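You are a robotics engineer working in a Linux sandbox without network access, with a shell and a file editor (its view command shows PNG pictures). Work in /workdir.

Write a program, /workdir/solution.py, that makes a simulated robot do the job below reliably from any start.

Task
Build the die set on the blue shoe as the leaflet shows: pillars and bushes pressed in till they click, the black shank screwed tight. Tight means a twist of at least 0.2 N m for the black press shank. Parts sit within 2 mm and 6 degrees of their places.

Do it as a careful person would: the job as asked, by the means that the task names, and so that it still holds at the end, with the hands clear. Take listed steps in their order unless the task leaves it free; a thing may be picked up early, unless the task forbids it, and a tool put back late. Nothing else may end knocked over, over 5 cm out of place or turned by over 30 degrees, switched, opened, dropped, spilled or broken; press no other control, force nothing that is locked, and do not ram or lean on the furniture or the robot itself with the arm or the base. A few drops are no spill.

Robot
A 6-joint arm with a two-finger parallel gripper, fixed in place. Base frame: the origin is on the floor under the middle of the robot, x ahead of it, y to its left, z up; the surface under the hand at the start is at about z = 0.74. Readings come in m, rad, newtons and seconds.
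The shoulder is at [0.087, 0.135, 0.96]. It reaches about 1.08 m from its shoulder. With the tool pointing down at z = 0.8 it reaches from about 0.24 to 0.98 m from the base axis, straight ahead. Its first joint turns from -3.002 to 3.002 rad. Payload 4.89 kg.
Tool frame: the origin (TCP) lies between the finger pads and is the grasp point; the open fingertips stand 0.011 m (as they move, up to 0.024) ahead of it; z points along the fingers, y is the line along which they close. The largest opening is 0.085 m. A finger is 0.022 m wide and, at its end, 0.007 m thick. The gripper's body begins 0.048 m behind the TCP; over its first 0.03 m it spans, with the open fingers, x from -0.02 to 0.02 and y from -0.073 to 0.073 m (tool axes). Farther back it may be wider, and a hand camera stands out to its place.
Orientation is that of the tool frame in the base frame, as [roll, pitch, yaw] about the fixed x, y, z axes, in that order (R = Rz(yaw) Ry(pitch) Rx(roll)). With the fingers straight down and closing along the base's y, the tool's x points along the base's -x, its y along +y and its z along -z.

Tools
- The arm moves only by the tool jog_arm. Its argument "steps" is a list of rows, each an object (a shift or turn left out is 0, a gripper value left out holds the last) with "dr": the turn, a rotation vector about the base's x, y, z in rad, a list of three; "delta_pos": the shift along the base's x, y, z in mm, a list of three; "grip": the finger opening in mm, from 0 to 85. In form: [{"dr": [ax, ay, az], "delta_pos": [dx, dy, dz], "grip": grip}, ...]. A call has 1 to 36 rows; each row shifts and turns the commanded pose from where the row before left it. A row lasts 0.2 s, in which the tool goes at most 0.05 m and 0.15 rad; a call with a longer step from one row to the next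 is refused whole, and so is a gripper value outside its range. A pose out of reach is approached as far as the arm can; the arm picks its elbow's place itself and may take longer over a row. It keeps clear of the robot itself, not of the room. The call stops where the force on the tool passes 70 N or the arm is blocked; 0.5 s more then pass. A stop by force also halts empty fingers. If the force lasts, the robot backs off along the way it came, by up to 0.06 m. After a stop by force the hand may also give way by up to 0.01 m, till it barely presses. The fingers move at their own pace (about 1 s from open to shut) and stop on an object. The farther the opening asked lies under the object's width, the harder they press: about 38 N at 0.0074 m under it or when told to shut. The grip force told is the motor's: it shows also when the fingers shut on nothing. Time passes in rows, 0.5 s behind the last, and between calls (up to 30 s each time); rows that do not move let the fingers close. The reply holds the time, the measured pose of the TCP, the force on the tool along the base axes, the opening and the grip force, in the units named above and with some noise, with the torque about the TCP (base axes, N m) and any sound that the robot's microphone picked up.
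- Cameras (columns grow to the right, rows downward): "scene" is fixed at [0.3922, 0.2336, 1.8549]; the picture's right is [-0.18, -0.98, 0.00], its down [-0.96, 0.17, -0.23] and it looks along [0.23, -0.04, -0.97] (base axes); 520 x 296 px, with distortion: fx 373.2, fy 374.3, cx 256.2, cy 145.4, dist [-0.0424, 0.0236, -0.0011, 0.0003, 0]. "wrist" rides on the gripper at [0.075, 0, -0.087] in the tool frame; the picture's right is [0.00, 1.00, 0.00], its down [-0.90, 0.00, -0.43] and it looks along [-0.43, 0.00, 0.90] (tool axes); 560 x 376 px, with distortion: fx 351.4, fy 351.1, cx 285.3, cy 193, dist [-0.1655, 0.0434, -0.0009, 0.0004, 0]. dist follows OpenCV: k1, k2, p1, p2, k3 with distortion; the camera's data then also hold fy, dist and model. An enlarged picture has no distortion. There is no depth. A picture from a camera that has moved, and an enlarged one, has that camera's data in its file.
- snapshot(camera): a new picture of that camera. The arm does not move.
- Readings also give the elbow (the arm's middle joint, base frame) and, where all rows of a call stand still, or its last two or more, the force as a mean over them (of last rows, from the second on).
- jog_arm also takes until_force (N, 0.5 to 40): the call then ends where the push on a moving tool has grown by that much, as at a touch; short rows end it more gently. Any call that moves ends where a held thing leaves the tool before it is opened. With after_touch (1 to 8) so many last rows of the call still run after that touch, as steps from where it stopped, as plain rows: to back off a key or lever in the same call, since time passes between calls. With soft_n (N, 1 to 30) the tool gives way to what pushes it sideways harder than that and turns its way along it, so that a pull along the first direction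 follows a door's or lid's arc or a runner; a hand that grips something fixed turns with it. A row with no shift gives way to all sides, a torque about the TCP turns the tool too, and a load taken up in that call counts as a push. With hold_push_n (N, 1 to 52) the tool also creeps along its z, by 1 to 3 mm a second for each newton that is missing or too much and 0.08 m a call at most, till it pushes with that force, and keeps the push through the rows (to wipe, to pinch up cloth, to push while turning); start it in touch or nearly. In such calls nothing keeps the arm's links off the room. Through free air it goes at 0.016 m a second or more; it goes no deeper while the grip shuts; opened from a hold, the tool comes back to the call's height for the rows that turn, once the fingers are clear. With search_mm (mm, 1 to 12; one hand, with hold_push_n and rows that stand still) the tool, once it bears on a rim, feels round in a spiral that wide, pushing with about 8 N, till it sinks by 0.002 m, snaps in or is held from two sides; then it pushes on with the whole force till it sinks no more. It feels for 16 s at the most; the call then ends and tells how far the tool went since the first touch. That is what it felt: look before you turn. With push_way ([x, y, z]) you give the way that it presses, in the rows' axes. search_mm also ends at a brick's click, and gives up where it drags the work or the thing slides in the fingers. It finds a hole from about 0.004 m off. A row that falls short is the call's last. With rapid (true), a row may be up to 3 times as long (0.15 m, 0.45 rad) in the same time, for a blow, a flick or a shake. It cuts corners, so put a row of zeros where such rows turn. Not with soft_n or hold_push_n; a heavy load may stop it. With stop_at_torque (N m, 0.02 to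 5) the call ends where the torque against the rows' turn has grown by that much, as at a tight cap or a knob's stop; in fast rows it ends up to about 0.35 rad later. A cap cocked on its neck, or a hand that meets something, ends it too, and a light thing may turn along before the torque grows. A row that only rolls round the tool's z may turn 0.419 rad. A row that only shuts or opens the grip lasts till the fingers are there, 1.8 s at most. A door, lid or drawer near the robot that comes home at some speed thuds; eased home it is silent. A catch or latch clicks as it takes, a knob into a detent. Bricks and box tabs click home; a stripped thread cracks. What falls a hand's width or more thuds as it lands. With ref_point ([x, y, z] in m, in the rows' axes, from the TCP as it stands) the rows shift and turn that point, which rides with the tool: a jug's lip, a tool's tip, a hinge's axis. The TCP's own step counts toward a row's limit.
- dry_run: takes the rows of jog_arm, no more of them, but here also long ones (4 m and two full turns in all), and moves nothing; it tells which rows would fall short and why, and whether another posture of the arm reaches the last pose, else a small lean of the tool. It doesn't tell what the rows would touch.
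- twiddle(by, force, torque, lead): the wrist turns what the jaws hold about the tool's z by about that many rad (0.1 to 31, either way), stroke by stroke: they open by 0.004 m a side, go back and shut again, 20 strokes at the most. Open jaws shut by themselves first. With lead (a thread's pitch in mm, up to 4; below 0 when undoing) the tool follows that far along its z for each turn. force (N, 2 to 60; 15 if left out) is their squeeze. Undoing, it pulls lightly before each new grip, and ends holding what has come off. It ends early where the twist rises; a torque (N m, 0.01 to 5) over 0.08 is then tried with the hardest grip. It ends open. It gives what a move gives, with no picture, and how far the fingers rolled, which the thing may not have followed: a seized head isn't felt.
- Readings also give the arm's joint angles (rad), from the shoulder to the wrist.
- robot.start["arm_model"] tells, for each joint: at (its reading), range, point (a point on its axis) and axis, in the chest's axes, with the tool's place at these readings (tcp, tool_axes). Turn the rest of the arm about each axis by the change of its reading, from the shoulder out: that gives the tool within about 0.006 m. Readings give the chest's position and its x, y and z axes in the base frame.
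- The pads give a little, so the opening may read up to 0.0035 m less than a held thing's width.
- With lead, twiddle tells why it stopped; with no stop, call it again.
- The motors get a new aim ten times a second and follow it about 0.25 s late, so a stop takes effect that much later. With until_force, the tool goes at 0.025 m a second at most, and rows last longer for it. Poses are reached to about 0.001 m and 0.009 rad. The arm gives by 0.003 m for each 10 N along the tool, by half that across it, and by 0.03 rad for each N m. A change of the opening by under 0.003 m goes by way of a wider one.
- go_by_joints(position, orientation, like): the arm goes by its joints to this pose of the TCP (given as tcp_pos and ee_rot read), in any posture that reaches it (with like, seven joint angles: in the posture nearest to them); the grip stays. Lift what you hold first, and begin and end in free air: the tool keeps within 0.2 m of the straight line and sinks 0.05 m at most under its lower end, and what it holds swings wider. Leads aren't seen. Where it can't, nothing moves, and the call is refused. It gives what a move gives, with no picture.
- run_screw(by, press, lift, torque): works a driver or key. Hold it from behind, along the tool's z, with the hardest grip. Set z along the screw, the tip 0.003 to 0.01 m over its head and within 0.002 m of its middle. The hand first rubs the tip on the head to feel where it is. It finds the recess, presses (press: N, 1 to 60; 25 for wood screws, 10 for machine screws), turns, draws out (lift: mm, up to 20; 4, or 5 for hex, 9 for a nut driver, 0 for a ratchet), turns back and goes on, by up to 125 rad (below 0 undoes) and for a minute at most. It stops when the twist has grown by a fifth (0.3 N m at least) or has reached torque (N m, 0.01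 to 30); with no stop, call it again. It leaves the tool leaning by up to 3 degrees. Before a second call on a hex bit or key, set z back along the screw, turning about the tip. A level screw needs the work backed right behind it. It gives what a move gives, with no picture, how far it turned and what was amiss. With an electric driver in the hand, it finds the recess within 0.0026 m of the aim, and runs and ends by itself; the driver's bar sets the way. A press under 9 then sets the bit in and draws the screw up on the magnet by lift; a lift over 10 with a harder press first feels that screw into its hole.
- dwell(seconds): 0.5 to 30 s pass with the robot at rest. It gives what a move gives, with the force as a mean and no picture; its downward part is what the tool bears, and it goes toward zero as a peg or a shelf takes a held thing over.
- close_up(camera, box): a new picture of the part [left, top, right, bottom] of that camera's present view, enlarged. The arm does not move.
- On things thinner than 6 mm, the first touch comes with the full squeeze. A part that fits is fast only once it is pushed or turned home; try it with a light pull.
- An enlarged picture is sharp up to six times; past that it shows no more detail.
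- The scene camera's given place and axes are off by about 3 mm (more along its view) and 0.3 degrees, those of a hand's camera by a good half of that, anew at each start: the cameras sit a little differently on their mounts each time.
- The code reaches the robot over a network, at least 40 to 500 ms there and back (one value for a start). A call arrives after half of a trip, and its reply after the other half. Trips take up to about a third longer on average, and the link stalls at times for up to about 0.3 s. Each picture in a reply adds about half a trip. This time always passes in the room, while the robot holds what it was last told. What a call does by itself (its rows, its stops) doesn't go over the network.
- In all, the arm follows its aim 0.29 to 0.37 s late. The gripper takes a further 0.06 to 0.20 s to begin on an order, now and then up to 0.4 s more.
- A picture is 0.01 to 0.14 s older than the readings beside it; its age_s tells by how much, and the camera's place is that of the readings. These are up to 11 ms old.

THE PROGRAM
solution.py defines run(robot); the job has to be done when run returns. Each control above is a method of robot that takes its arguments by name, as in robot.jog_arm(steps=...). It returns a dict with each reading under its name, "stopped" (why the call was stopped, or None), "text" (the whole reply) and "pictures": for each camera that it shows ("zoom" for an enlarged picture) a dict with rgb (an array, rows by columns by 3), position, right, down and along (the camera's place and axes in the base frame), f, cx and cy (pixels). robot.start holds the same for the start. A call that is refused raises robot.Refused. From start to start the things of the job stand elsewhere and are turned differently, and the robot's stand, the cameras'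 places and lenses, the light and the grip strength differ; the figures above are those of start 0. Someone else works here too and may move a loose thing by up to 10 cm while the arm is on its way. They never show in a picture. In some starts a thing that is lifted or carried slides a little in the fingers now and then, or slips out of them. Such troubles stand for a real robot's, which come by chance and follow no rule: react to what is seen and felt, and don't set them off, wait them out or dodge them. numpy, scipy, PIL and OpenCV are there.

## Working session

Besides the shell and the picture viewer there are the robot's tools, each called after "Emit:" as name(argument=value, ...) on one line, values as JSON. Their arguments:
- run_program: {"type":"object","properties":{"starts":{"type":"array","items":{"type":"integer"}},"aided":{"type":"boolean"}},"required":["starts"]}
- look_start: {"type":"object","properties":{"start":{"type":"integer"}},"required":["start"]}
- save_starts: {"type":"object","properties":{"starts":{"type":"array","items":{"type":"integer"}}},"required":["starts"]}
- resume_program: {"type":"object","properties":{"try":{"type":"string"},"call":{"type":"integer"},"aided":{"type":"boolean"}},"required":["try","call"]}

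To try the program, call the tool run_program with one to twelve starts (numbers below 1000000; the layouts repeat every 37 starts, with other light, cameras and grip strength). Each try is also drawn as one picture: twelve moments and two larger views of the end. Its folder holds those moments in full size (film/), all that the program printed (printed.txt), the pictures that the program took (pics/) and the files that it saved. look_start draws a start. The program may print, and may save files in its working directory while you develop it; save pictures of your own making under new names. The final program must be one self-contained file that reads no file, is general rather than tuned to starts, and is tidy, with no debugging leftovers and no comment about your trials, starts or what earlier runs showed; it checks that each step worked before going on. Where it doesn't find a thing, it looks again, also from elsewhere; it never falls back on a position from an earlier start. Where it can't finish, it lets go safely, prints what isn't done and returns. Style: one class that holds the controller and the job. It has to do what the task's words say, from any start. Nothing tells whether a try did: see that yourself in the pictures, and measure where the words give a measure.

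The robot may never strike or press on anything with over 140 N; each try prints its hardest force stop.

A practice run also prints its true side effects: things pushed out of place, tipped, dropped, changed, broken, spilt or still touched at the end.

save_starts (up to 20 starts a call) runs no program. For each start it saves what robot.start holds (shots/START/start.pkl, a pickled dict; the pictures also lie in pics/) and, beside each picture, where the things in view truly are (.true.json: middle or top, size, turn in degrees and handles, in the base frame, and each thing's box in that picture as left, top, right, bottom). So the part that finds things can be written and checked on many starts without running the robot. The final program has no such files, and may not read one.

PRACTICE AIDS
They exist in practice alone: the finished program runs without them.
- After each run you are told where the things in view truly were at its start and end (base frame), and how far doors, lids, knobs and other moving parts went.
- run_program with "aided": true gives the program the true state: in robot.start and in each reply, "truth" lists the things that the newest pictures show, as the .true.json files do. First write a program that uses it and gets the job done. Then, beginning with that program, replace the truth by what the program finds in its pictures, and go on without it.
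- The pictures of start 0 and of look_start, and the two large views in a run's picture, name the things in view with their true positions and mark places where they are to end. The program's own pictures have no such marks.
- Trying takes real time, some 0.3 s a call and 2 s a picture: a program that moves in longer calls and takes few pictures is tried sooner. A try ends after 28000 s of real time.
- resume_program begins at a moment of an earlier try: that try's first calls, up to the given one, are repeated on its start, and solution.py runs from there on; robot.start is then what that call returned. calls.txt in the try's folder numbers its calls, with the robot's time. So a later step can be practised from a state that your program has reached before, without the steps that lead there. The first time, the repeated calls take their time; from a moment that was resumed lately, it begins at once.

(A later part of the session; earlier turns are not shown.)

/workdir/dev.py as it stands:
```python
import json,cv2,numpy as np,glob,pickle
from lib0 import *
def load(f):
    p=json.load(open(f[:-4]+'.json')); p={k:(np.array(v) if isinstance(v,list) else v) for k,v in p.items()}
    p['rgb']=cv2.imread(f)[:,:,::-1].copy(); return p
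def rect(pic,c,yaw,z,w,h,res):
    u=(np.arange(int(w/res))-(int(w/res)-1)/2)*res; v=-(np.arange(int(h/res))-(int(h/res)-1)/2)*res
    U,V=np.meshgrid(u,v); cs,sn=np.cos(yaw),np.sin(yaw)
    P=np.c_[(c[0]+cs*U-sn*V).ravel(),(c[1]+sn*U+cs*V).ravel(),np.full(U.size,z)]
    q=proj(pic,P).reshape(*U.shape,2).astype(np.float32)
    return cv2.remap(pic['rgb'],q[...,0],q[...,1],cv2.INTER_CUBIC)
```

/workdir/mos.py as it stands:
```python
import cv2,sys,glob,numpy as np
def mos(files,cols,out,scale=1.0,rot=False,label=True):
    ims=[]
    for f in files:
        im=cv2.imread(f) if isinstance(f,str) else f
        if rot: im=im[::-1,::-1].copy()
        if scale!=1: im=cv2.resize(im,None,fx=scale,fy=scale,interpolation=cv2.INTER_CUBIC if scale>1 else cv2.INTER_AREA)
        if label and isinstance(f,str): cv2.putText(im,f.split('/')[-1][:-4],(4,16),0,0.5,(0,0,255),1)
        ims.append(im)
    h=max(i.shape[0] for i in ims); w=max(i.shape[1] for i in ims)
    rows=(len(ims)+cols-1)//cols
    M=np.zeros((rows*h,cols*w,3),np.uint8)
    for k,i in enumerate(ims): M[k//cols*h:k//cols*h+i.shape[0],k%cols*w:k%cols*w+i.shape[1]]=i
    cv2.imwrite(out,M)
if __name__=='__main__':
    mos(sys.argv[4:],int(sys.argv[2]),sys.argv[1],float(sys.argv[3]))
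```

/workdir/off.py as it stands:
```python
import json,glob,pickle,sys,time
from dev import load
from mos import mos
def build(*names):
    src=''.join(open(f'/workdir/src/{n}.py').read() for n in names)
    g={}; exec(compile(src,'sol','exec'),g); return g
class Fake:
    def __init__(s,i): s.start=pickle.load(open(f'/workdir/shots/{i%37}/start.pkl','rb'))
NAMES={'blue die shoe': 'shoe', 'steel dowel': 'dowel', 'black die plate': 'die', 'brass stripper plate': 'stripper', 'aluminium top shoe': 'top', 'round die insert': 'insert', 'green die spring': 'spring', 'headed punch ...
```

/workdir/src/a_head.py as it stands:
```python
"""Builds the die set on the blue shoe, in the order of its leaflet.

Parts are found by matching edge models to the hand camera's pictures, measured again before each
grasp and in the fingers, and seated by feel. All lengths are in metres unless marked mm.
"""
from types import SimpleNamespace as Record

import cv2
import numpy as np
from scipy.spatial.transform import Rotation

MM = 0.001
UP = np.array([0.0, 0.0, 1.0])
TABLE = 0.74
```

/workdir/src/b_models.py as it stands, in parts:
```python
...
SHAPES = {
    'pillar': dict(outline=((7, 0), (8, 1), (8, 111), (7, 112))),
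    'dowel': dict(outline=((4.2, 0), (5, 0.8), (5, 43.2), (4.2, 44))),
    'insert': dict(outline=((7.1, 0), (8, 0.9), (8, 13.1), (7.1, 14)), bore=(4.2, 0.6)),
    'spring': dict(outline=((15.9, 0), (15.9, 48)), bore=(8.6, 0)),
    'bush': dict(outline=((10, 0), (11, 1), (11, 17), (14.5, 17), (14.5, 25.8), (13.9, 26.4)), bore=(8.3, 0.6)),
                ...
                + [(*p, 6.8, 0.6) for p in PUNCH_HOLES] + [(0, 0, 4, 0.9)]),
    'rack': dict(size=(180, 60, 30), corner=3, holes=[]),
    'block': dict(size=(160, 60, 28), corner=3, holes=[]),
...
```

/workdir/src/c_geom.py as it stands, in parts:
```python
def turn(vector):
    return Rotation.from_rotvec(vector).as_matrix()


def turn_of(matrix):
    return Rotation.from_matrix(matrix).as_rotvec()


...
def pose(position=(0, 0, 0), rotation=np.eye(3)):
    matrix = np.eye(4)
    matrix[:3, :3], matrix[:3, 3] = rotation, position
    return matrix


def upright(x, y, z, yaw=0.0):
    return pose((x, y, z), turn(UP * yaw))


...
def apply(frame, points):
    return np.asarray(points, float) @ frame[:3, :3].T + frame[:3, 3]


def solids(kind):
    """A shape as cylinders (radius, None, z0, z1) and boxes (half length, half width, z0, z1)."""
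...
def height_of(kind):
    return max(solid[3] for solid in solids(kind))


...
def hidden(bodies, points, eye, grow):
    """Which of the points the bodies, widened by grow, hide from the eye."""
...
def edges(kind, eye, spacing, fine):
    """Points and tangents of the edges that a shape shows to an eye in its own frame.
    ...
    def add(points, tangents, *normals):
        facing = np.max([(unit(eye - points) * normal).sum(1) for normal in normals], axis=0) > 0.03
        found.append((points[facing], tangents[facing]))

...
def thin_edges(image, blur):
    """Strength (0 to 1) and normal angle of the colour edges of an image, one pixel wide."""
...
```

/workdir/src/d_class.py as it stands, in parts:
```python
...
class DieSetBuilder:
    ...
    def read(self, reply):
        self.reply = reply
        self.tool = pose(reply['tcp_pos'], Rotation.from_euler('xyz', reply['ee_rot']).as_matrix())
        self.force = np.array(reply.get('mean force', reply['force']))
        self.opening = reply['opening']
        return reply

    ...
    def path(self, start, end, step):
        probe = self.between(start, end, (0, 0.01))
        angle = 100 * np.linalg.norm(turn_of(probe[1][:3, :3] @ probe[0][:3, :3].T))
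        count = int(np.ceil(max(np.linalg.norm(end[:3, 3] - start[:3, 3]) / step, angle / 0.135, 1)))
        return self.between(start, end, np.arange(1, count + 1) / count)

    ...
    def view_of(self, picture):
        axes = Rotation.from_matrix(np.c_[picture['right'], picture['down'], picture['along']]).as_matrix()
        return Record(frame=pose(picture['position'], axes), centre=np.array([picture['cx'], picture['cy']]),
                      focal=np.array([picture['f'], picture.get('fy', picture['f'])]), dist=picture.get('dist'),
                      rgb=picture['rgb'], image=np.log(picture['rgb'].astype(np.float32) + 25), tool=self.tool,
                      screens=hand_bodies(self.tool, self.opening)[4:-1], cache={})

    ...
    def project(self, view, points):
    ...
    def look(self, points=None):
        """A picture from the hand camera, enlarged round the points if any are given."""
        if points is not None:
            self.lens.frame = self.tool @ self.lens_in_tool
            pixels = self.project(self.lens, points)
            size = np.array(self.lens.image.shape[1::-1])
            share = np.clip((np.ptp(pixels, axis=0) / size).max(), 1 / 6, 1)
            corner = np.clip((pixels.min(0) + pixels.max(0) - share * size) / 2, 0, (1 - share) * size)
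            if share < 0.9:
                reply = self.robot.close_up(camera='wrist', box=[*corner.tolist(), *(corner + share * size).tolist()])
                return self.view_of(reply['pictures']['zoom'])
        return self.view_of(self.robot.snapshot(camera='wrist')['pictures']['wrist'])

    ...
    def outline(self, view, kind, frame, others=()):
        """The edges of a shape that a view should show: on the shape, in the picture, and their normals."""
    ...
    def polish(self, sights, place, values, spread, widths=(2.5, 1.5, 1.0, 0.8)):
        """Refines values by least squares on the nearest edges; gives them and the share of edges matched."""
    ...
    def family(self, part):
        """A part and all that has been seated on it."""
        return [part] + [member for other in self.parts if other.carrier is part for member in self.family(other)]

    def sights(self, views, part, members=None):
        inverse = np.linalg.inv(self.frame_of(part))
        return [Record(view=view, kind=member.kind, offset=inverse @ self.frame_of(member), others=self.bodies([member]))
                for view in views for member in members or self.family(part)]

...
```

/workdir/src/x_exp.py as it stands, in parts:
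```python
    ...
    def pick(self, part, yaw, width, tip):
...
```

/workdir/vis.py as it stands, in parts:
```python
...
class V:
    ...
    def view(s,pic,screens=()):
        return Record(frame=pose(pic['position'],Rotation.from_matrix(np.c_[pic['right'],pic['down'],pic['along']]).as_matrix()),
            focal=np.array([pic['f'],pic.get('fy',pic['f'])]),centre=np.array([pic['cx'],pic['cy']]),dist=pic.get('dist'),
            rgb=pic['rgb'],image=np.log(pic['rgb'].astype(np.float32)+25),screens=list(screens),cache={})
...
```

```bash
cd /workdir && sed -i "s/'rack': dict(size=(180, 60, 30)/'rack': dict(size=(190, 60, 28)/" src/b_models.py && cat >> src/c_geom.py <<'E'


def is_plate(kind):
    return 'size' in SHAPES[kind]


def rests(kind):
    """The frames in which a shape can rest on a level surface, the upright one first."""
    if is_plate(kind):
        return [np.eye(4)]
    volumes, middles = np.array([(a * a * (z1 - z0), (z0 + z1) / 2) for a, _, z0, z1 in solids(kind)]).T
    centre = np.average(middles, weights=volumes)
    radius, z = np.array(SHAPES[kind]['outline']).T * MM
    tilts = np.radians(np.arange(0, 180.1, 0.5))
    heights = (np.outer(np.sin(tilts), radius) - np.outer(np.cos(tilts), z - centre)).max(1)
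    stable = heights <= minimum_filter1d(heights, 9)
    stable &= (tilts < 1.6) | (kind not in REVERSIBLE)
    return [pose(UP * height, turn((0, tilt, 0))) @ pose(-UP * centre) for tilt, height in zip(tilts[stable], heights[stable])]
E
sed -i 's/^from scipy.spatial.transform import Rotation/from scipy.ndimage import minimum_filter1d\nfrom scipy.spatial.transform import Rotation/' src/a_head.py
cat >> src/b_models.py <<'E'
REVERSIBLE = ('pillar', 'dowel', 'insert', 'spring')

# The stretch of bench that is searched: its corner, the size of a cell, and cells along x and y.
CORNER, CELL, CELLS = np.array([0.32, -0.76]), 1.5 * MM, (560, 960)
E
cat > src/e_survey.py <<'E'

    # ---------------------------------------------------------------- finding

    def flatten(self, view):
        """A view as it falls on the bench: its edges as double-angle vectors, and where it shows anything."""
        camera = self.camera(view)
        eye, size = camera[:3, 3], 520
        corner = (eye + camera[:3, 2] * (TABLE - eye[2]) / camera[2, 2])[:2] - size / 2 * CELL
        points = np.dstack([*(np.indices((size, size)) * CELL + corner[:, None, None]), np.full((size, size), TABLE)])
        pixels = self.project(view, points).astype(np.float32)
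        shown = ((pixels > 2) & (pixels < np.subtract(view.image.shape[1::-1], 3))).all(2)
        coarse = hidden(view.screens, points[::4, ::4].reshape(-1, 3), eye, 2.5 * MM).reshape(size // 4, -1)
        shown &= ~np.kron(coarse, np.ones((4, 4), bool))
        image = cv2.remap(view.image, pixels, None, cv2.INTER_LINEAR, borderMode=cv2.BORDER_REPLICATE)
        strength, angle = thin_edges(image, 0.6)
        field = cv2.GaussianBlur(np.dstack([np.cos(2 * angle), np.sin(2 * angle)]) * strength[..., None], (0, 0), 0.8) * 2
        field /= np.maximum(np.linalg.norm(field, axis=2, keepdims=True), 1)
        return Record(eye=eye, corner=corner, layers=np.dstack([field * shown[..., None], shown]).astype(np.float32))

    def stack(self, flats, height, pick=lambda layers: layers):
        """The sum of flattened views over the bench's cells, each brought up to a height."""
        total = 0
        for flat in flats:
            scale = (flat.eye[2] - TABLE) / (flat.eye[2] - TABLE - height)
            x, y = (flat.eye[:2] + scale * (CORNER - flat.eye[:2]) - flat.corner) / CELL
            total = total + cv2.warpAffine(pick(flat.layers), np.array([[scale, 0, y], [0, scale, x]]), CELLS[::-1],
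                                           flags=cv2.INTER_LINEAR | cv2.WARP_INVERSE_MAP)
        return total

    def plan_view(self, part, rest):
        """Points and tangents of the edges that a part and all that is seated on it show from straight above."""
        eye, found = UP * 5, []
        members = [(member.kind, rest @ self.offset_of(member, part)) for member in self.family(part)]
        for kind, frame in members:
            points, tangents = edges(kind, apply(np.linalg.inv(frame), eye), CELL, False)
            points, tangents = apply(frame, points), tangents @ frame[:3, :3].T
            shown = ~hidden([(other, solids(name)) for name, other in members if other is not frame], points, eye, -0.3 * MM)
            found.append((points[shown], tangents[shown]))
        return tuple(np.vstack(column) for column in zip(*found))

    def candidates(self, survey, part, rest, floor, count):
        """The places where a part resting in this way fits the edges best, as (score, frame)."""
        points, tangents = self.plan_view(part, rest)
        flat = np.hypot(tangents[:, 0], tangents[:, 1]) > 0.7
        points, tangents = points[flat], tangents[flat]
        levels = np.round((points[:, 2] + floor) / (2 * MM)).astype(int)
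        if abs(rest[2, 2]) < 0.99:
            levels[:] = np.median(levels)
        reach = np.hypot(points[:, 0], points[:, 1]).max()
        span = 0 if abs(rest[2, 2]) > 0.99 and not is_plate(part.kind) else np.pi if is_plate(part.kind) or part.kind in REVERSIBLE else 2 * np.pi
        half, best, yaws = int(reach / CELL) + 2, np.zeros(CELLS, np.float32), np.zeros(CELLS, np.float32)
        for yaw in np.linspace(0, span, int(span * reach / (2.5 * CELL)) + 1, endpoint=False):
            cells = np.rint(apply(upright(0, 0, 0, yaw), points)[:, :2] / CELL).astype(int) + half
            angles = -2 * (yaw + np.arctan2(tangents[:, 1], tangents[:, 0]))
            score = 0
            for level in np.unique(levels):
                if level not in survey.levels:
                    total = self.stack(survey.flats, level * 2 * MM)
                    survey.levels[level] = (total[..., :2] / (total[..., 2:] + 0.7)).astype(np.float16)
                kernel = np.zeros((2 * half + 1, 2 * half + 1, 2), np.float32)
                np.add.at(kernel, tuple(cells[levels == level].T), np.c_[np.cos(angles), np.sin(angles)][levels == level] / len(points))
                score = score + np.pad(cv2.matchTemplate(survey.levels[level].astype(np.float32), kernel, cv2.TM_CCORR), half)
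            yaws[score > best] = yaw
            best = np.maximum(best, score)
        found = []
        for _ in range(count):
            cell = np.unravel_index(best.argmax(), CELLS)
            found.append((float(best[cell]), upright(*(CORNER + np.multiply(cell, CELL)), TABLE + floor, float(yaws[cell])) @ rest))
            cv2.circle(best, (int(cell[1]), int(cell[0])), int(max(0.012, reach / 2) / CELL), 0, -1)
        return found

    def offset_of(self, member, part):
        return np.eye(4) if member is part else self.offset_of(member.carrier, part) @ member.frame
E
cat > t6.py <<'E'
from off import *
globals().update(build('a_head','b_models','c_geom','d_class','e_survey','y_debug'))
DieSetBuilder.note=lambda *a,**k:None
import os
def setup(i):
    d=f'runs/007_start{i}/'; D=json.load(open(d+'data.json'))
    b=DieSetBuilder(Fake(i)); zooms=[]
    b.opening=0.085
    if not os.path.exists(f'v/mount{i}.npy'):
        for f,T in zip(sorted(glob.glob(d+'pics/*zoom.png')),D['tools'][14:]):
            b.tool=np.array(T); zooms.append(b.view_of(load(f)))
        t=[t for t in D['truth'] if t['name']=='blue die shoe'][0]
        shoe=Record(kind='shoe',frame=upright(*t['centre'][:2],TABLE,np.radians(t['yaw'])),carrier=None); b.parts=[shoe]
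        start=shoe.frame
        def place(values, sight):
            b.mount = values[:6].copy()
            return pose((*values[6:8],0)) @ start @ upright(0, 0, 0, values[8])
        v,m=b.polish(b.sights(zooms,shoe),place,np.zeros(9),[3*MM]*3+[.005]*3+[3*MM]*2+[.02],(12,10,8,6,4,3,2,1.5,1,.8,.8))
        np.save(f'v/mount{i}.npy',v[:6])
    b.mount=np.load(f'v/mount{i}.npy'); b.parts=[]
    views=[]
    for f,T in zip(sorted(glob.glob(d+'pics/*wrist.png'))[1:15],D['tools'][:14]):
        b.tool=np.array(T); views.append(b.view_of(load(f)))
    truth=[(NAMES[t['name']],np.array(t['centre']),t) for t in D['truth'] if t['name'] in NAMES]
    return b,views,truth
if __name__=='__main__':
  for k in SHAPES: print(k,[round(np.degrees(np.arccos(r[2,2]))) for r in rests(k)],end='; ')
  print()
  for i in map(int,sys.argv[1:]):
    b,views,truth=setup(i); t0=time.time()
    S=Record(flats=[b.flatten(v) for v in views],levels={}); print(i,'flat %.1f'%(time.time()-t0))
    for kind in SHAPES:
        t0=time.time(); part=Record(kind=kind,carrier=None)
        out=[]
        for s,f in b.candidates(S,part,np.eye(4),0.01 if kind in('pillar','dowel') else 0,2 if is_plate(kind) else 4):
            near=min(truth,key=lambda t:np.hypot(*(t[1][:2]-f[:2,3])))
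            dd=np.hypot(*(near[1][:2]-f[:2,3]))
            out.append('%.2f%s'%(s,'*' if near[0]==kind and dd<0.004 else '(%s)'%near[0][:4] if dd<0.03 else ''))
        print(' ',kind,' '.join(out),'[%.1fs]'%(time.time()-t0),end=';')
    print()
E
python3 t6.py 0 2 3 5
```

```text
pillar [0, 90]; dowel [0, 90]; insert [0, 90]; spring [0, 90]; bush [0, 78, 180]; punch [0, 87, 180]; shank [0, 28, 104, 180]; shoe [0]; die [0]; stripper [0]; top [0]; rack [0]; block [0]; 
0 flat 1.1
  pillar 0.47* 0.46* 0.33 0.32 [0.1s];  dowel 0.44* 0.41 0.37* 0.33(punc) [0.1s];  insert 0.56* 0.56* 0.40(die) 0.37(die) [0.1s];  spring 0.44* 0.43* 0.25 0.25 [0.2s];  bush 0.57* 0.57* 0.36 0.31 [0.2s];  punch 0.48 0.47(spri) 0.44* 0.43* [0.2s];  shank 0.47* 0.19 0.17(spri) 0.16(spri) [0.4s];  shoe 0.60* 0.19 [3.5s];  die 0.51* 0.36(stri) [1.7s];  stripper 0.54* 0.36(die) [1.8s];  top 0.54* 0.20 [3.2s];  rack 0.48(pill) 0.42(bloc) [3.7s];  block 0.53* 0.47(dowe) [2.0s];
2 flat 0.7
  pillar 0.48* 0.45* 0.38 0.27 [0.1s];  dowel 0.43* 0.39 0.38* 0.34(punc) [0.1s];  insert 0.61* 0.53* 0.40(die) 0.38(die) [0.1s];  spring 0.54* 0.49* 0.30 0.27(shan) [0.1s];  bush 0.58* 0.50* 0.32 0.21 [0.1s];  punch 0.45* 0.43* 0.40 0.37 [0.1s];  shank 0.48* 0.20(spri) 0.18(spri) 0.16 [0.3s];  shoe 0.57* 0.18 [2.4s];  die 0.53* 0.27(stri) [1.3s];  stripper 0.42* 0.39(die) [1.3s];  top 0.56* 0.20 [2.1s];  rack 0.57(dowe) 0.41(bloc) [2.4s];  block 0.51* 0.49(pill) [1.8s];
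3 flat 0.8
  pillar 0.37* 0.32 0.26 0.26 [0.1s];  dowel 0.52* 0.48* 0.34 0.31 [0.1s];  insert 0.55* 0.51* 0.33(die) 0.30(die) [0.1s];  spring 0.55* 0.53* 0.23 0.20 [0.1s];  bush 0.54* 0.50* 0.31 0.24 [0.1s];  punch 0.48(spri) 0.44* 0.44(spri) 0.43* [0.1s];  shank 0.20(spri) 0.17 0.16(spri) 0.16 [0.3s];  shoe 0.47* 0.17 [2.5s];  die 0.34* 0.28(stri) [1.4s];  stripper 0.39* 0.33(die) [1.4s];  top 0.45* 0.16 [2.3s];  rack 0.53(dowe) 0.46(bloc) [2.8s];  block 0.55* 0.44(dowe) [2.0s];
5 flat 0.8
  pillar 0.48* 0.43* 0.30 0.28 [0.1s];  dowel 0.45* 0.43* 0.40 0.39(punc) [0.1s];  insert 0.56* 0.49* 0.38(die) 0.35(die) [0.1s];  spring 0.56* 0.49* 0.22 0.21 [0.1s];  bush 0.53* 0.49* 0.29 0.22 [0.1s];  punch 0.50* 0.46* 0.43(spri) 0.38(spri) [0.1s];  shank 0.20(spri) 0.17(spri) 0.13 0.13 [0.3s];  shoe 0.52* 0.18 [2.7s];  die 0.56* 0.34(stri) [1.5s];  stripper 0.56* 0.39(die) [1.6s];  top 0.46* 0.19(die) [2.4s];  rack 0.50* 0.44(bloc) [2.9s];  block 0.53* 0.47(dowe) [2.1s];
```

```bash
cd /workdir && cat > t7.py <<'E'
from t6 import *
def fit(b,part,frame,views):
    part.frame=frame; c=apply(frame,UP*height_of(part.kind)/2)
    sights=[s for s in b.sights(views,part)]
    n=[len(b.outline(s.view,s.kind,frame,s.others).local) for s in sights]
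    sights=[sights[k] for k in np.argsort(n)[::-1][:4] if n[k]>=max(12,0.5*max(n))]
    def place(v,s): return pose(c+(v[0],v[1],0),turn(UP*v[2]))@pose(-c)@frame
    free=is_plate(part.kind) or abs(frame[2,2])<.99
    v,m=b.polish(sights,place,np.zeros(3),(2*MM,2*MM,.05 if free else 1e-6),(3,2,1.2))
    ch=np.mean([b.polish(sights,place,v+(dx,dy,0),(1e-6,)*3,(1.2,))[1] for dx,dy in((.003,.003),(-.003,.003))])
    return place(v,None),m,ch,len(sights)
if __name__=='__main__':
  for i in map(int,sys.argv[1:]):
    b,views,truth=setup(i); t0=time.time()
    S=Record(flats=[b.flatten(v) for v in views],levels={}); print(i)
    for kind in SHAPES:
        t0=time.time(); part=Record(kind=kind,carrier=None)
        out=[]
        for s,f in b.candidates(S,part,np.eye(4),0.01 if kind in('pillar','dowel') else 0,2 if is_plate(kind) else 4):
            f,m,ch,n=fit(b,part,f,views)
            near=min(truth,key=lambda t:np.hypot(*(t[1][:2]-f[:2,3])))
            dd=np.hypot(*(near[1][:2]-f[:2,3]))
            out.append('%d/%d/%d:%d%s'%(100*s,100*m,100*ch,n,'*' if near[0]==kind and dd<0.004 else '(%s)'%near[0][:2] if dd<0.03 else ''))
        print(' ',kind,' '.join(out),end=';')
    print()
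E
time python3 t7.py 0 3 6 10 12 14
```

```text
0
  pillar 46/69/34:2* 45/77/39:2* 32/38/27:2 32/69/49:2;  dowel 43/63/40:4* 40/62/54:4 37/65/39:4* 33/61/32:2(pu);  insert 56/83/59:4* 55/85/58:3* 39/60/42:4(di) 37/61/39:4(di);  spring 43/84/42:2* 43/82/48:2* 24/48/42:4 24/45/40:4;  bush 56/85/45:4* 56/87/45:3* 36/50/42:4 31/42/34:2;  punch 48/57/52:4 46/57/54:2(sp) 43/78/36:2* 42/77/38:4*;  shank 47/82/47:4* 19/46/43:3 17/57/49:2(sp) 16/53/46:2(sp);  shoe 59/90/29:4* 19/34/22:4;  die 51/89/35:4* 35/58/39:3(st);  stripper 53/89/43:3* 35/73/42:4(di);  top 53/89/35:4* 20/35/17:4;  rack 47/90/40:2(pi) 41/69/34:4(bl);  block 53/87/40:4* 47/85/39:2(do);
3
  pillar 37/67/29:3* 31/34/23:1 26/26/24:2 25/28/25:2;  dowel 52/61/29:4* 47/61/31:3* 33/52/27:1 30/49/41:2;  insert 54/77/49:4* 50/75/52:4* 33/53/41:2(di) 29/50/37:2(di);  spring 54/75/33:4* 52/76/32:4* 23/50/43:3 19/43/38:4;  bush 53/77/41:4* 50/83/41:3* 30/53/44:4 24/53/44:1;  punch 47/57/38:4(sp) 44/65/30:4* 43/57/41:4(sp) 42/71/30:4*;  shank 19/42/33:4(sp) 16/41/30:1 16/38/35:4(sp) 15/38/33:3;  shoe 47/76/21:3* 17/29/13:3;  die 34/70/38:2* 27/54/37:3(st);  stripper 39/72/42:3* 33/65/41:2(di);  top 45/75/34:4* 16/35/19:3;  rack 52/81/29:4(do) 45/66/31:4(bl);  block 55/80/33:4* 44/74/30:4(do);
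6
  pillar 48/65/24:4* 45/63/29:4* 42/22/18:3 32/30/19:2;  dowel 39/61/30:4* 37/60/31:4* 33/60/33:1 31/45/38:3;  insert 53/73/48:4* 49/75/50:4* 37/60/35:4(di) 36/58/36:4(di);  spring 50/74/32:3* 46/71/36:4* 21/34/32:3 21/42/34:4(sh);  bush 52/76/39:3* 50/77/41:3* 32/46/39:4 17/44/36:3(sp);  punch 48/48/39:4(sp) 44/77/32:4* 44/51/36:3(sp) 43/61/49:1;  shank 43/77/43:4* 18/43/35:4(sp) 16/41/35:3(sp) 13/31/30:3(bu);  shoe 44/72/25:4* 16/30/15:4;  die 47/77/31:4* 30/53/28:3(st);  stripper 46/75/29:3* 34/65/38:4(di);  top 48/74/29:4* 17/27/14:4;  rack 55/76/30:4* 41/66/19:4(bl);  block 51/82/21:4* 47/69/30:4(do);
10
  pillar 50/70/28:4* 43/63/29:3* 28/15/14:3 26/43/38:2(bu);  dowel 46/63/32:4* 44/61/35:4* 33/57/48:1 31/55/34:1;  insert 58/81/53:4* 57/81/53:4* 34/48/40:4(di) 31/56/42:2(di);  spring 56/79/33:4* 55/78/36:4* 22/43/38:4 21/58/41:1;  bush 59/86/44:4* 52/84/46:4* 31/54/45:4 21/55/45:1;  punch 47/52/44:4(sp) 46/53/43:4(sp) 37/80/36:4* 33/54/56:1;  shank 42/82/45:3* 22/44/37:4(sp) 19/46/36:4(sp) 17/43/39:2;  shoe 52/87/29:4* 17/31/16:4;  die 47/82/38:2* 33/55/29:4(st);  stripper 49/83/29:3* 33/67/45:2(di);  top 55/84/30:4* 19/38/21:4;  rack 53/82/48:4* 41/67/27:4(bl);  block 55/79/48:4(do) 51/84/30:4*;
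12
  pillar 32/34/19:2 30/29/26:2 27/24/19:3 27/39/39:2;  dowel 38/41/41:2 34/65/38:3* 31/62/52:4(sp) 30/54/47:3;  insert 49/81/53:4* 34/85/59:2* 33/57/42:4(di) 32/58/41:4(di);  spring 51/81/41:4* 49/77/39:4* 24/54/45:1 23/51/45:3;  bush 52/84/45:4* 45/85/48:2* 31/53/47:4 26/52/44:2;  punch 42/82/42:4* 40/62/49:4(sp) 39/58/41:1 38/51/50:3;  shank 45/81/48:4* 18/49/40:4(sp) 17/49/38:4(sp) 16/41/38:2;  shoe 55/83/33:4* 17/33/20:4;  die 51/88/32:4* 38/63/43:4(st);  stripper 55/86/44:4* 38/71/39:4(di);  top 53/84/45:4* 20/36/26:4;  rack 45/87/32:3* 40/70/31:4(bl);  block 51/84/33:4* 45/80/33:4(do);
14
  pillar 43/70/40:3* 42/70/35:4* 34/27/17:1 28/16/16:2;  dowel 36/66/34:4* 36/66/39:4* 34/51/33:1 33/44/27:1(in);  insert 55/80/54:4* 47/86/54:2* 39/53/39:4(di) 38/58/40:4(di);  spring 51/77/37:4* 44/76/42:4* 20/42/40:2 16/50/41:2;  bush 54/82/43:4* 52/85/49:4* 25/50/47:2 23/44/40:2(sh);  punch 48/59/49:4(sp) 46/83/35:4* 44/81/39:4* 43/63/52:4(sp);  shank 34/87/53:3* 20/51/40:4(sp) 16/52/45:4(sp) 14/62/62:2;  shoe 58/84/28:4* 18/31/19:4;  die 48/84/46:4* 31/65/42:3(st);  stripper 49/84/44:3* 36/66/53:4(di);  top 50/82/31:4* 19/34/18:4;  rack 48/88/36:4* 41/73/30:4(bl);  block 51/87/33:4* 48/84/37:4(do);
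real	1m49.506s
user	1m48.234s
sys	0m1.775s
```

```bash
cd /workdir && cat > t8.py <<'E'
from t6 import *
import cv2
def relief(b,S):
    best,heights=np.full(CELLS,0.0,np.float32),np.zeros(CELLS,np.float32)
    for h in np.arange(0,0.2,0.004):
        tot=b.stack(S.flats,h,lambda l:l)
        s,q,n=np.moveaxis(tot,2,0)
        box=lambda a:cv2.blur(a,(13,13))
        score=box(s*s-q)/(box(np.maximum(n-1,0)*q)+box(n*n)*0.03**2+2*0.04**2)
        heights[score>best]=h; best=np.maximum(best,score)
    return np.where(best>0.5,heights,0),best
ims=[]
for i in map(int,sys.argv[1:]):
    b,views,truth=setup(i); t0=time.time()
    flats=[]
    for view in views:
        f=b.flatten(view)
        pts=np.dstack([*(np.indices((520,520))*CELL+f.corner[:,None,None]),np.full((520,520),TABLE)])
        g=cv2.remap(view.image.mean(2),b.project(view,pts).astype(np.float32),None,cv2.INTER_LINEAR,borderMode=cv2.BORDER_REPLICATE)
        m=cv2.erode(f.layers[...,2],np.ones((7,7)))
        g=np.tanh((cv2.GaussianBlur(g,(0,0),0.8)-cv2.GaussianBlur(g,(0,0),2.5))/0.1)*0.1*m
        f.layers=np.dstack([g,g*g,m]); flats.append(f)
    H,best=relief(b,Record(flats=flats)); print(time.time()-t0)
    im=cv2.applyColorMap((np.clip(H/0.12,0,1)*255).astype(np.uint8),cv2.COLORMAP_JET); im[H<0.007]=0
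    for t in json.load(open(f'runs/007_start{i}/data.json'))['truth']:
        u,v=(np.array(t['centre'][:2])-CORNER)/CELL; cv2.circle(im,(int(v),int(u)),2,(255,255,255),-1)
    ims.append(im[::-1,::-1].copy())
mos(ims,2,'v/a.png',0.9)
E
python3 t8.py 0 3 12 14
```

```text
7.147482395172119
7.764249563217163
7.768685340881348
7.280019521713257
```

View /workdir/v/a.png

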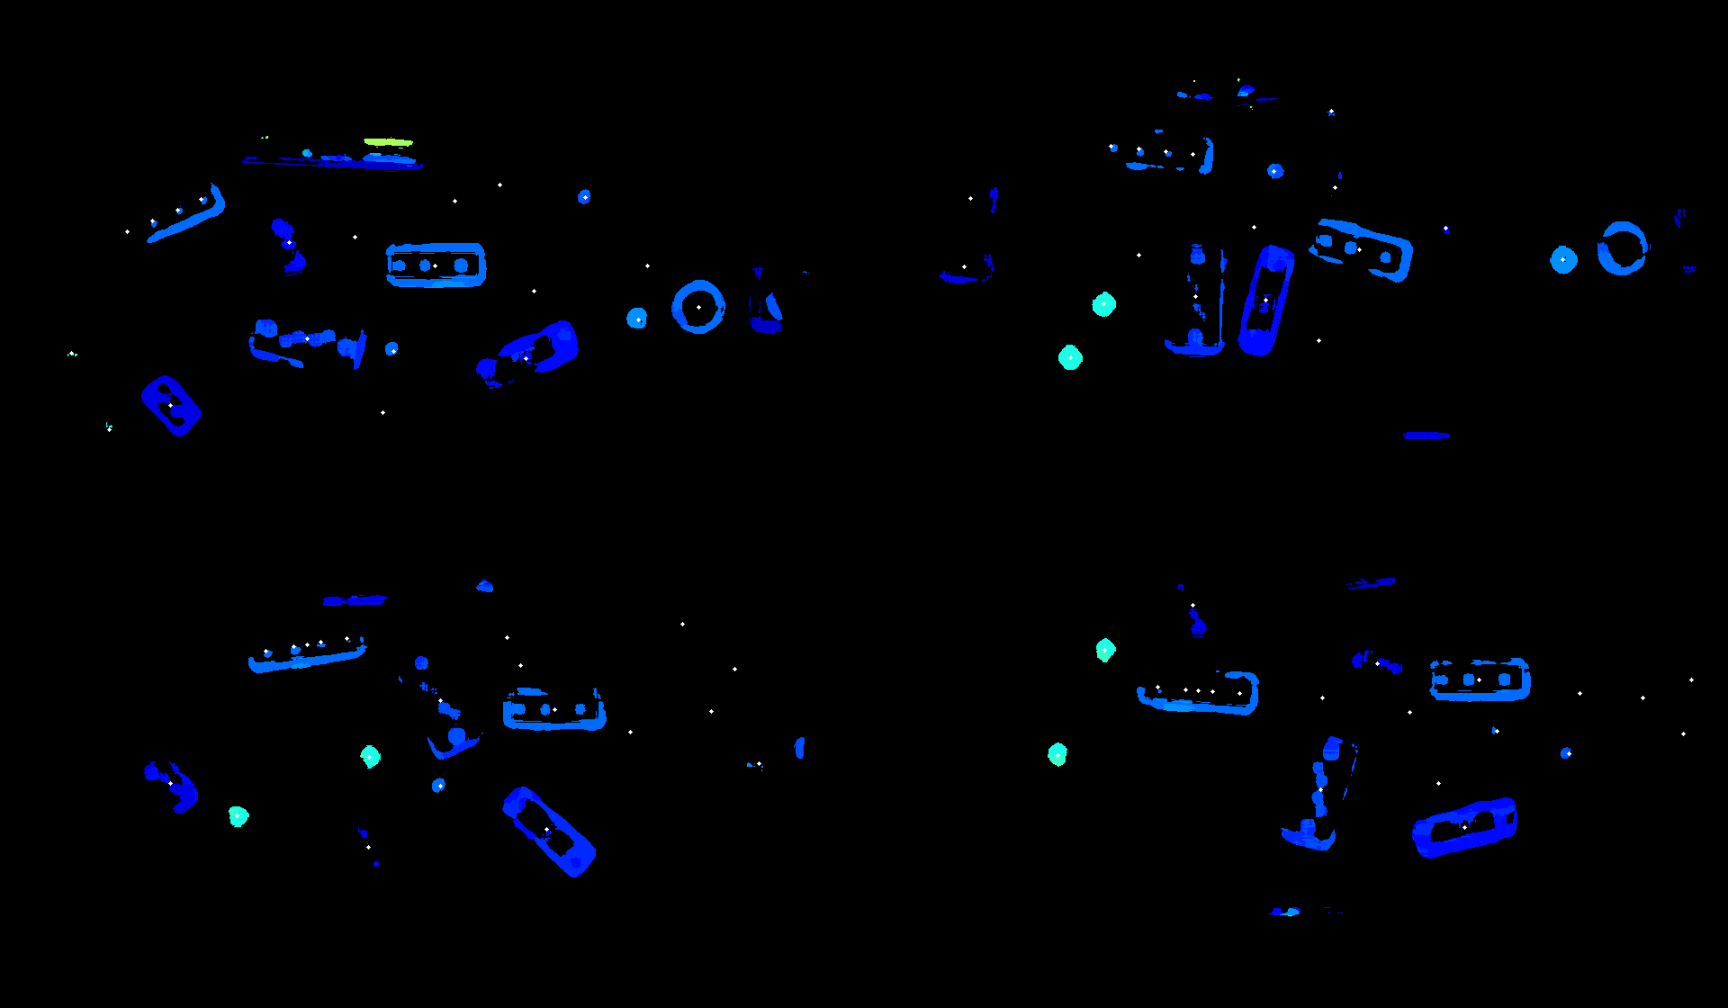

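```bash
cd /workdir && cat > t8.py <<'E'
from t6 import *
import cv2
ims=[]
for i in map(int,sys.argv[1:]):
    b,views,truth=setup(i); t0=time.time()
    flats=[]
    for view in views:
        f=b.flatten(view)
        pts=np.dstack([*(np.indices((520,520))*CELL+f.corner[:,None,None]),np.full((520,520),TABLE)])
        image=cv2.remap(view.image,b.project(view,pts).astype(np.float32),None,cv2.INTER_LINEAR,borderMode=cv2.BORDER_REPLICATE)
        shown=f.layers[...,2]>0
        strength,_=thin_edges(image,0.9)
        busy=((strength>0.7)&shown).astype(np.uint8)
        busy=cv2.morphologyEx(busy,cv2.MORPH_CLOSE,cv2.getStructuringElement(cv2.MORPH_ELLIPSE,(35,35)))
        busy=cv2.dilate(busy,np.ones((3,3)))
        f.layers=np.dstack([shown&(busy==0),shown]).astype(np.float32); flats.append(f)
    H=np.zeros(CELLS); alive=np.ones(CELLS,bool)
    for h in np.arange(0.005,0.2,0.01):
        bare,seen=np.moveaxis(b.stack(flats,h),2,0)
        alive&=bare<=0.3*seen; H+=0.01*alive
    print(time.time()-t0)
    im=cv2.applyColorMap((np.clip(H/0.16,0,1)*255).astype(np.uint8),cv2.COLORMAP_JET); im[H<0.007]=0
    for t in json.load(open(f'runs/007_start{i}/data.json'))['truth']:
        u,v=(np.array(t['centre'][:2])-CORNER)/CELL; cv2.circle(im,(int(v),int(u)),2,(255,255,255),-1)
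    ims.append(im[::-1,::-1].copy())
mos(ims,2,'v/a.png',0.9)
E
python3 t8.py 0 3 12 14
```

```text
3.7743685245513916
2.7691547870635986
2.736048698425293
2.8247342109680176
```

View /workdir/v/a.png

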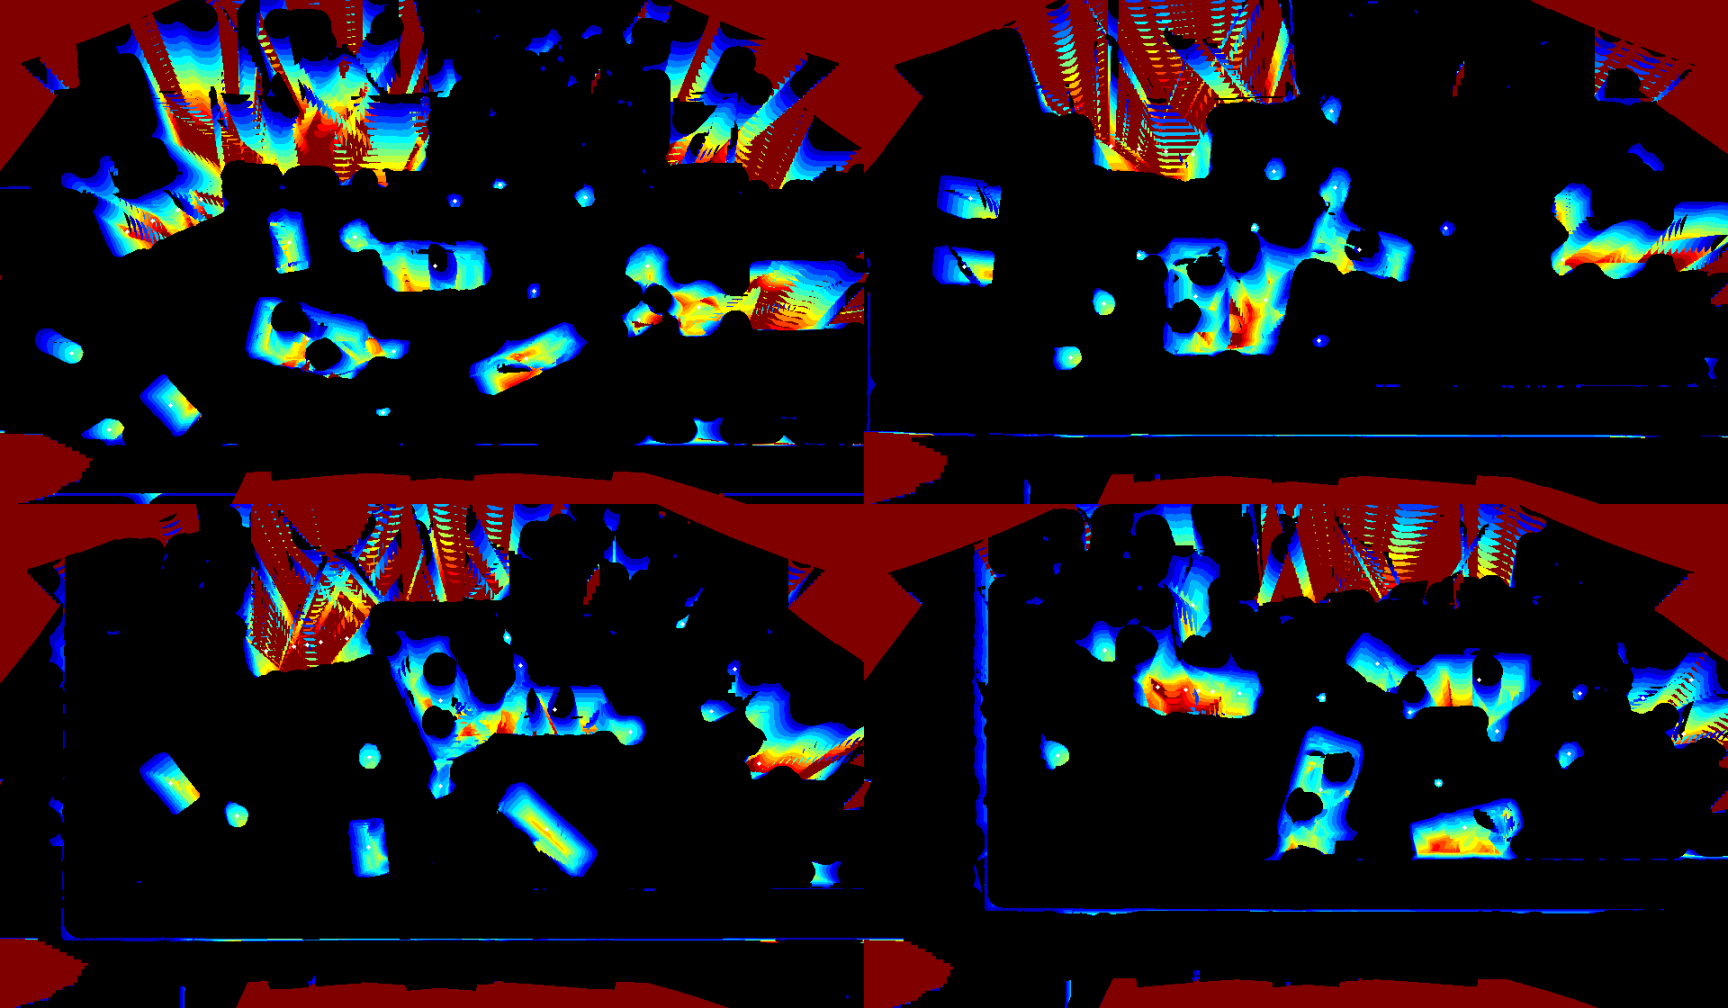

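```bash
cd /workdir && python3 - <<'E'
from off import *
import numpy as np
globals().update(build('a_head','b_models','c_geom','d_class'))
f=Fake(0); b=DieSetBuilder(f); print(b.arm); m=f.start['arm_model']
for k,v in m.items(): print(k,np.round(v,3).tolist() if not isinstance(v,str) else v)
d='runs/007_start5/'; D=json.load(open(d+'data.json'))
fs=sorted(glob.glob(d+'pics/*wrist.png'))[1:15]+sorted(glob.glob(d+'pics/*zoom.png'))
for fn,T in list(zip(fs,D['tools']))[10:18]:
    v=b.view_of(load(fn)); L=np.linalg.inv(T)@v.frame
    print(fn[-13:],np.round(L[:3,3]*1000,2),np.round(turn_of(L[:3,:3])*1000,1),v.centre)
print(open(fs[-1][:-4]+'.json').read()[:600])
E
sed -n 1,12p runs/007_start5/calls.txt | cut -c1-200; tail -n 22 runs/006_start0/log.txt | cut -c1-170
```

```text
namespace(base=array([0.0598, 0.    , 0.9603]), offset=np.float64(0.13403301), span=np.float64(0.8170263357600445), wrist=np.float64(0.09996044217589274), hand=np.float64(0.242))
at [-0.198, 0.055, 0.0, 1.839, 1.894, 1.571, -0.198]
range [[-2.967, 2.967], [-1.658, 1.955], [0.0, 0.0], [0.035, 2.862], [-1.152, 4.765], [-2.967, 2.967], [-3.054, 3.054]]
point [[0.06, 0.0, 0.0], [0.087, 0.135, 0.0], [0.087, 0.135, 0.0], [0.084, 0.002, 0.424], [0.449, -0.071, 0.3], [0.474, 0.054, 0.3], [0.572, 0.034, 0.2]]
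axis [[0.0, 0.0, 1.0], [0.197, 0.98, 0.0], [0.0, 0.0, 0.0], [0.197, 0.98, 0.0], [-0.197, -0.98, 0.0], [-0.98, 0.197, 0.0], [0.0, 0.0, -1.0]]
1 3.2 s jog_arm
2 3.4 s snapshot
3 6.3 s jog_arm
4 6.5 s snapshot
5 8.8 s jog_arm
6 8.9 s snapshot
7 11.2 s jog_arm
8 11.4 s snapshot
9 13.8 s jog_arm
10 14.0 s snapshot
11 15.9 s jog_arm
12 16.1 s snapshot
 620.3 lowered [596.77 176.   833.1 ] [ 0.4 -0.2 -0.5] [0.02, 0.01, -0.03] open 12.3 37.800 ["stopped in row 3: the force on the tool changed by as much as was asked; the
 621.9 released [596.87 176.   833.4 ] [-0.1  -0.21  0.09] [-0.01, -0.01, 0.01] open 26.3 0.100 [] 
 627.4 height punch [5.25] 0.081 d078
 631.8 measure punch [ 0.44 -0.54  0.  ] 0.831 d079
 640.7 down [ 852.3 -152.8  806. ] [0.7 0.7 0.1] [0.0, -0.03, 0.02] open 27.7 0.000 [] 
 642.5 gripped [ 852.4 -152.8  806.5] [-0.07  0.04 -0.17] [0.04, -0.01, -0.01] open 12.9 38.000 [] 
 645.0 lifted [ 852.14 -153.21  780.2 ] [ 0.   -0.02 -0.02] [-0.02, -0.02, 0.0] open 12.9 37.700 [] 
 645.0 inhand punch [ 0.15  0.27 -0.13  7.29  0.51  0.01] 0.770 d080
 649.4 inhand punch [ 0.61 -0.38 -2.2   3.62 43.2  -0.06] 0.432 d081
 649.4 measure shoe [0.69 2.43 0.  ] 0.361 d082
 657.8 goal [590.77 150.95 780.99] 
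 657.8 above [590.73 150.55 834.2 ] [-1.  -0.8 -0.3] [0.02, 0.07, -0.02] open 12.5 37.700 [] 
 659.7 lowered [591.85 150.42 824.7 ] [-0.4  1.1 -0.1] [-0.04, -0.01, 0.01] open 12.5 37.400 ["stopped in row 5: the force on the tool changed by as much as was asked; th
 661.4 released [591.85 150.42 824.9 ] [-0.02  0.19  0.01] [-0.01, 0.01, -0.02] open 26.5 0.100 [] 
 666.6 height punch [4.75] 0.086 d083
 670.0 measure shank [ 0.26 -0.46  0.  ] 0.780 d084
 676.7 down [765.8  87.9 791.9] [ 0.6 -0.1  0. ] [0.01, 0.01, 0.0] open 38.6 0.100 [] 
 678.5 gripped [765.7  88.  792. ] [0.01 0.15 0.15] [-0.01, -0.02, -0.03] open 25.0 38.200 [] 
 680.9 lifted [765.16  87.91 779.6 ] [-0.05  0.18 -1.99] [0.02, 0.01, 0.0] open 25.0 37.800 [] 
 680.9 inhand shank [-0.47 -0.32 -0.7  -1.66 15.57  0.  ] 0.805 d085
 687.2 above [594.36 164.39 834.2 ] [-0.4  0.8 -2.2] [0.01, -0.01, -0.01] open 25.0 37.500 [] 
 689.0 lowered [594.36 164.09 829.6 ] [ 0.   0.4 -2.4] [0.0, 0.02, -0.02] open 25.0 38.500 ["stopped in row 5: the force on the tool changed by as much as was asked; the Traceback (most recent call last):
  File "<stdin>", line 5, in <module>
    return _wrapfunc(a, 'round', decimals=decimals, out=out)
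    return _wrapit(obj, method, *args, **kwds)
    result = getattr(arr, method)(*args, **kwds)
numpy._core._exceptions._UFuncOutputCastingError: Cannot cast ufunc 'multiply' output from dtype('float64') to dtype('bool') with casting rule 'same_kind'
```

```bash
cd /workdir && python3 - <<'E'
from off import *
import numpy as np
globals().update(build('a_head','b_models','c_geom','d_class'))
f=Fake(0); b=DieSetBuilder(f); m=f.start['arm_model']
print({k:v for k,v in m.items() if k not in('at','range','point','axis')}); print([k for k in f.start])
d='runs/007_start5/'; D=json.load(open(d+'data.json'))
fs=sorted(glob.glob(d+'pics/*wrist.png'))[1:15]+sorted(glob.glob(d+'pics/*zoom.png'))
for fn,T in list(zip(fs,D['tools']))[10:18]:
    v=b.view_of(load(fn)); L=np.linalg.inv(T)@v.frame
    print(fn[-13:],np.round(L[:3,3]*1000,2),np.round(turn_of(L[:3,:3])*1000,1),v.centre)
print(open(fs[-1][:-4]+'.json').read()[:700].replace('\n',''))
for i in range(3):
    f=Fake(i); b=DieSetBuilder(f); L=np.linalg.inv(b.tool)@b.view_of(f.start['pictures']['wrist']).frame;print(np.round(L[:3,3]*1000,2),np.round(turn_of(L[:3,:3])*1000,1))
E
```

```text
{'slides': [False, False, False, False, False, False, False], 'tcp': [0.5719, 0.0338, 0.0579], 'tool_axes': [[-1.0, 0.0, 0.0], [0.0, 1.0, 0.0], [0.0, 0.0, -1.0]]}
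['stopped', 'text', 'clock', 'tcp_pos', 'ee_rot', 'force', 'moment', 'opening', 'grip_force', 'joint angles', 'elbow', 'chest position', 'chest axes', 'pictures', 'arm_model']
026_wrist.png [ 75.42   0.15 -87.37] [-348.8 -348.7 1540.4] [285.3 193. ]
029_wrist.png [ 75.32   0.19 -87.27] [-348.5 -349.9 1540.7] [285.3 193. ]
031_wrist.png [ 7.517e+01 -3.000e-02 -8.731e+01] [-348.2 -348.7 1540.5] [285.3 193. ]
034_wrist.png [ 7.529e+01 -7.000e-02 -8.768e+01] [-348.5 -349.9 1540.2] [285.3 193. ]
/036_zoom.png [ 75.08  -0.16 -87.4 ] [-350.4 -349.3 1542. ] [279.7 214. ]
/039_zoom.png [ 75.52   0.13 -87.3 ] [-350.3 -348.9 1541.3] [308.5 245.5]
/041_zoom.png [ 75.6   -0.   -87.26] [-348.  -350.7 1540.6] [286.7 195.3]
/046_zoom.png [ 9.0000e-02 -9.3360e+01 -1.1505e+02] [-447.4  -18.4   63.6] [278.7 223.2]
{"position": [0.7082, -0.1349, 0.9604], "right": [-0.7455, -0.6665, 0.0017], "down": [-0.6003, 0.6727, 0.4325], "along": [-0.2895, 0.3213, -0.9016], "f": 551.6, "cx": 272.1, "cy": 222.6, "age_s": 0.036}
[ 75.    -0.32 -87.3 ] [-347.5 -349.9 1543.4]
[ 75.1    0.29 -87.5 ] [-348.1 -349.5 1542.4]
[ 75.07   0.39 -87.25] [-348.9 -350.9 1542.6]
```

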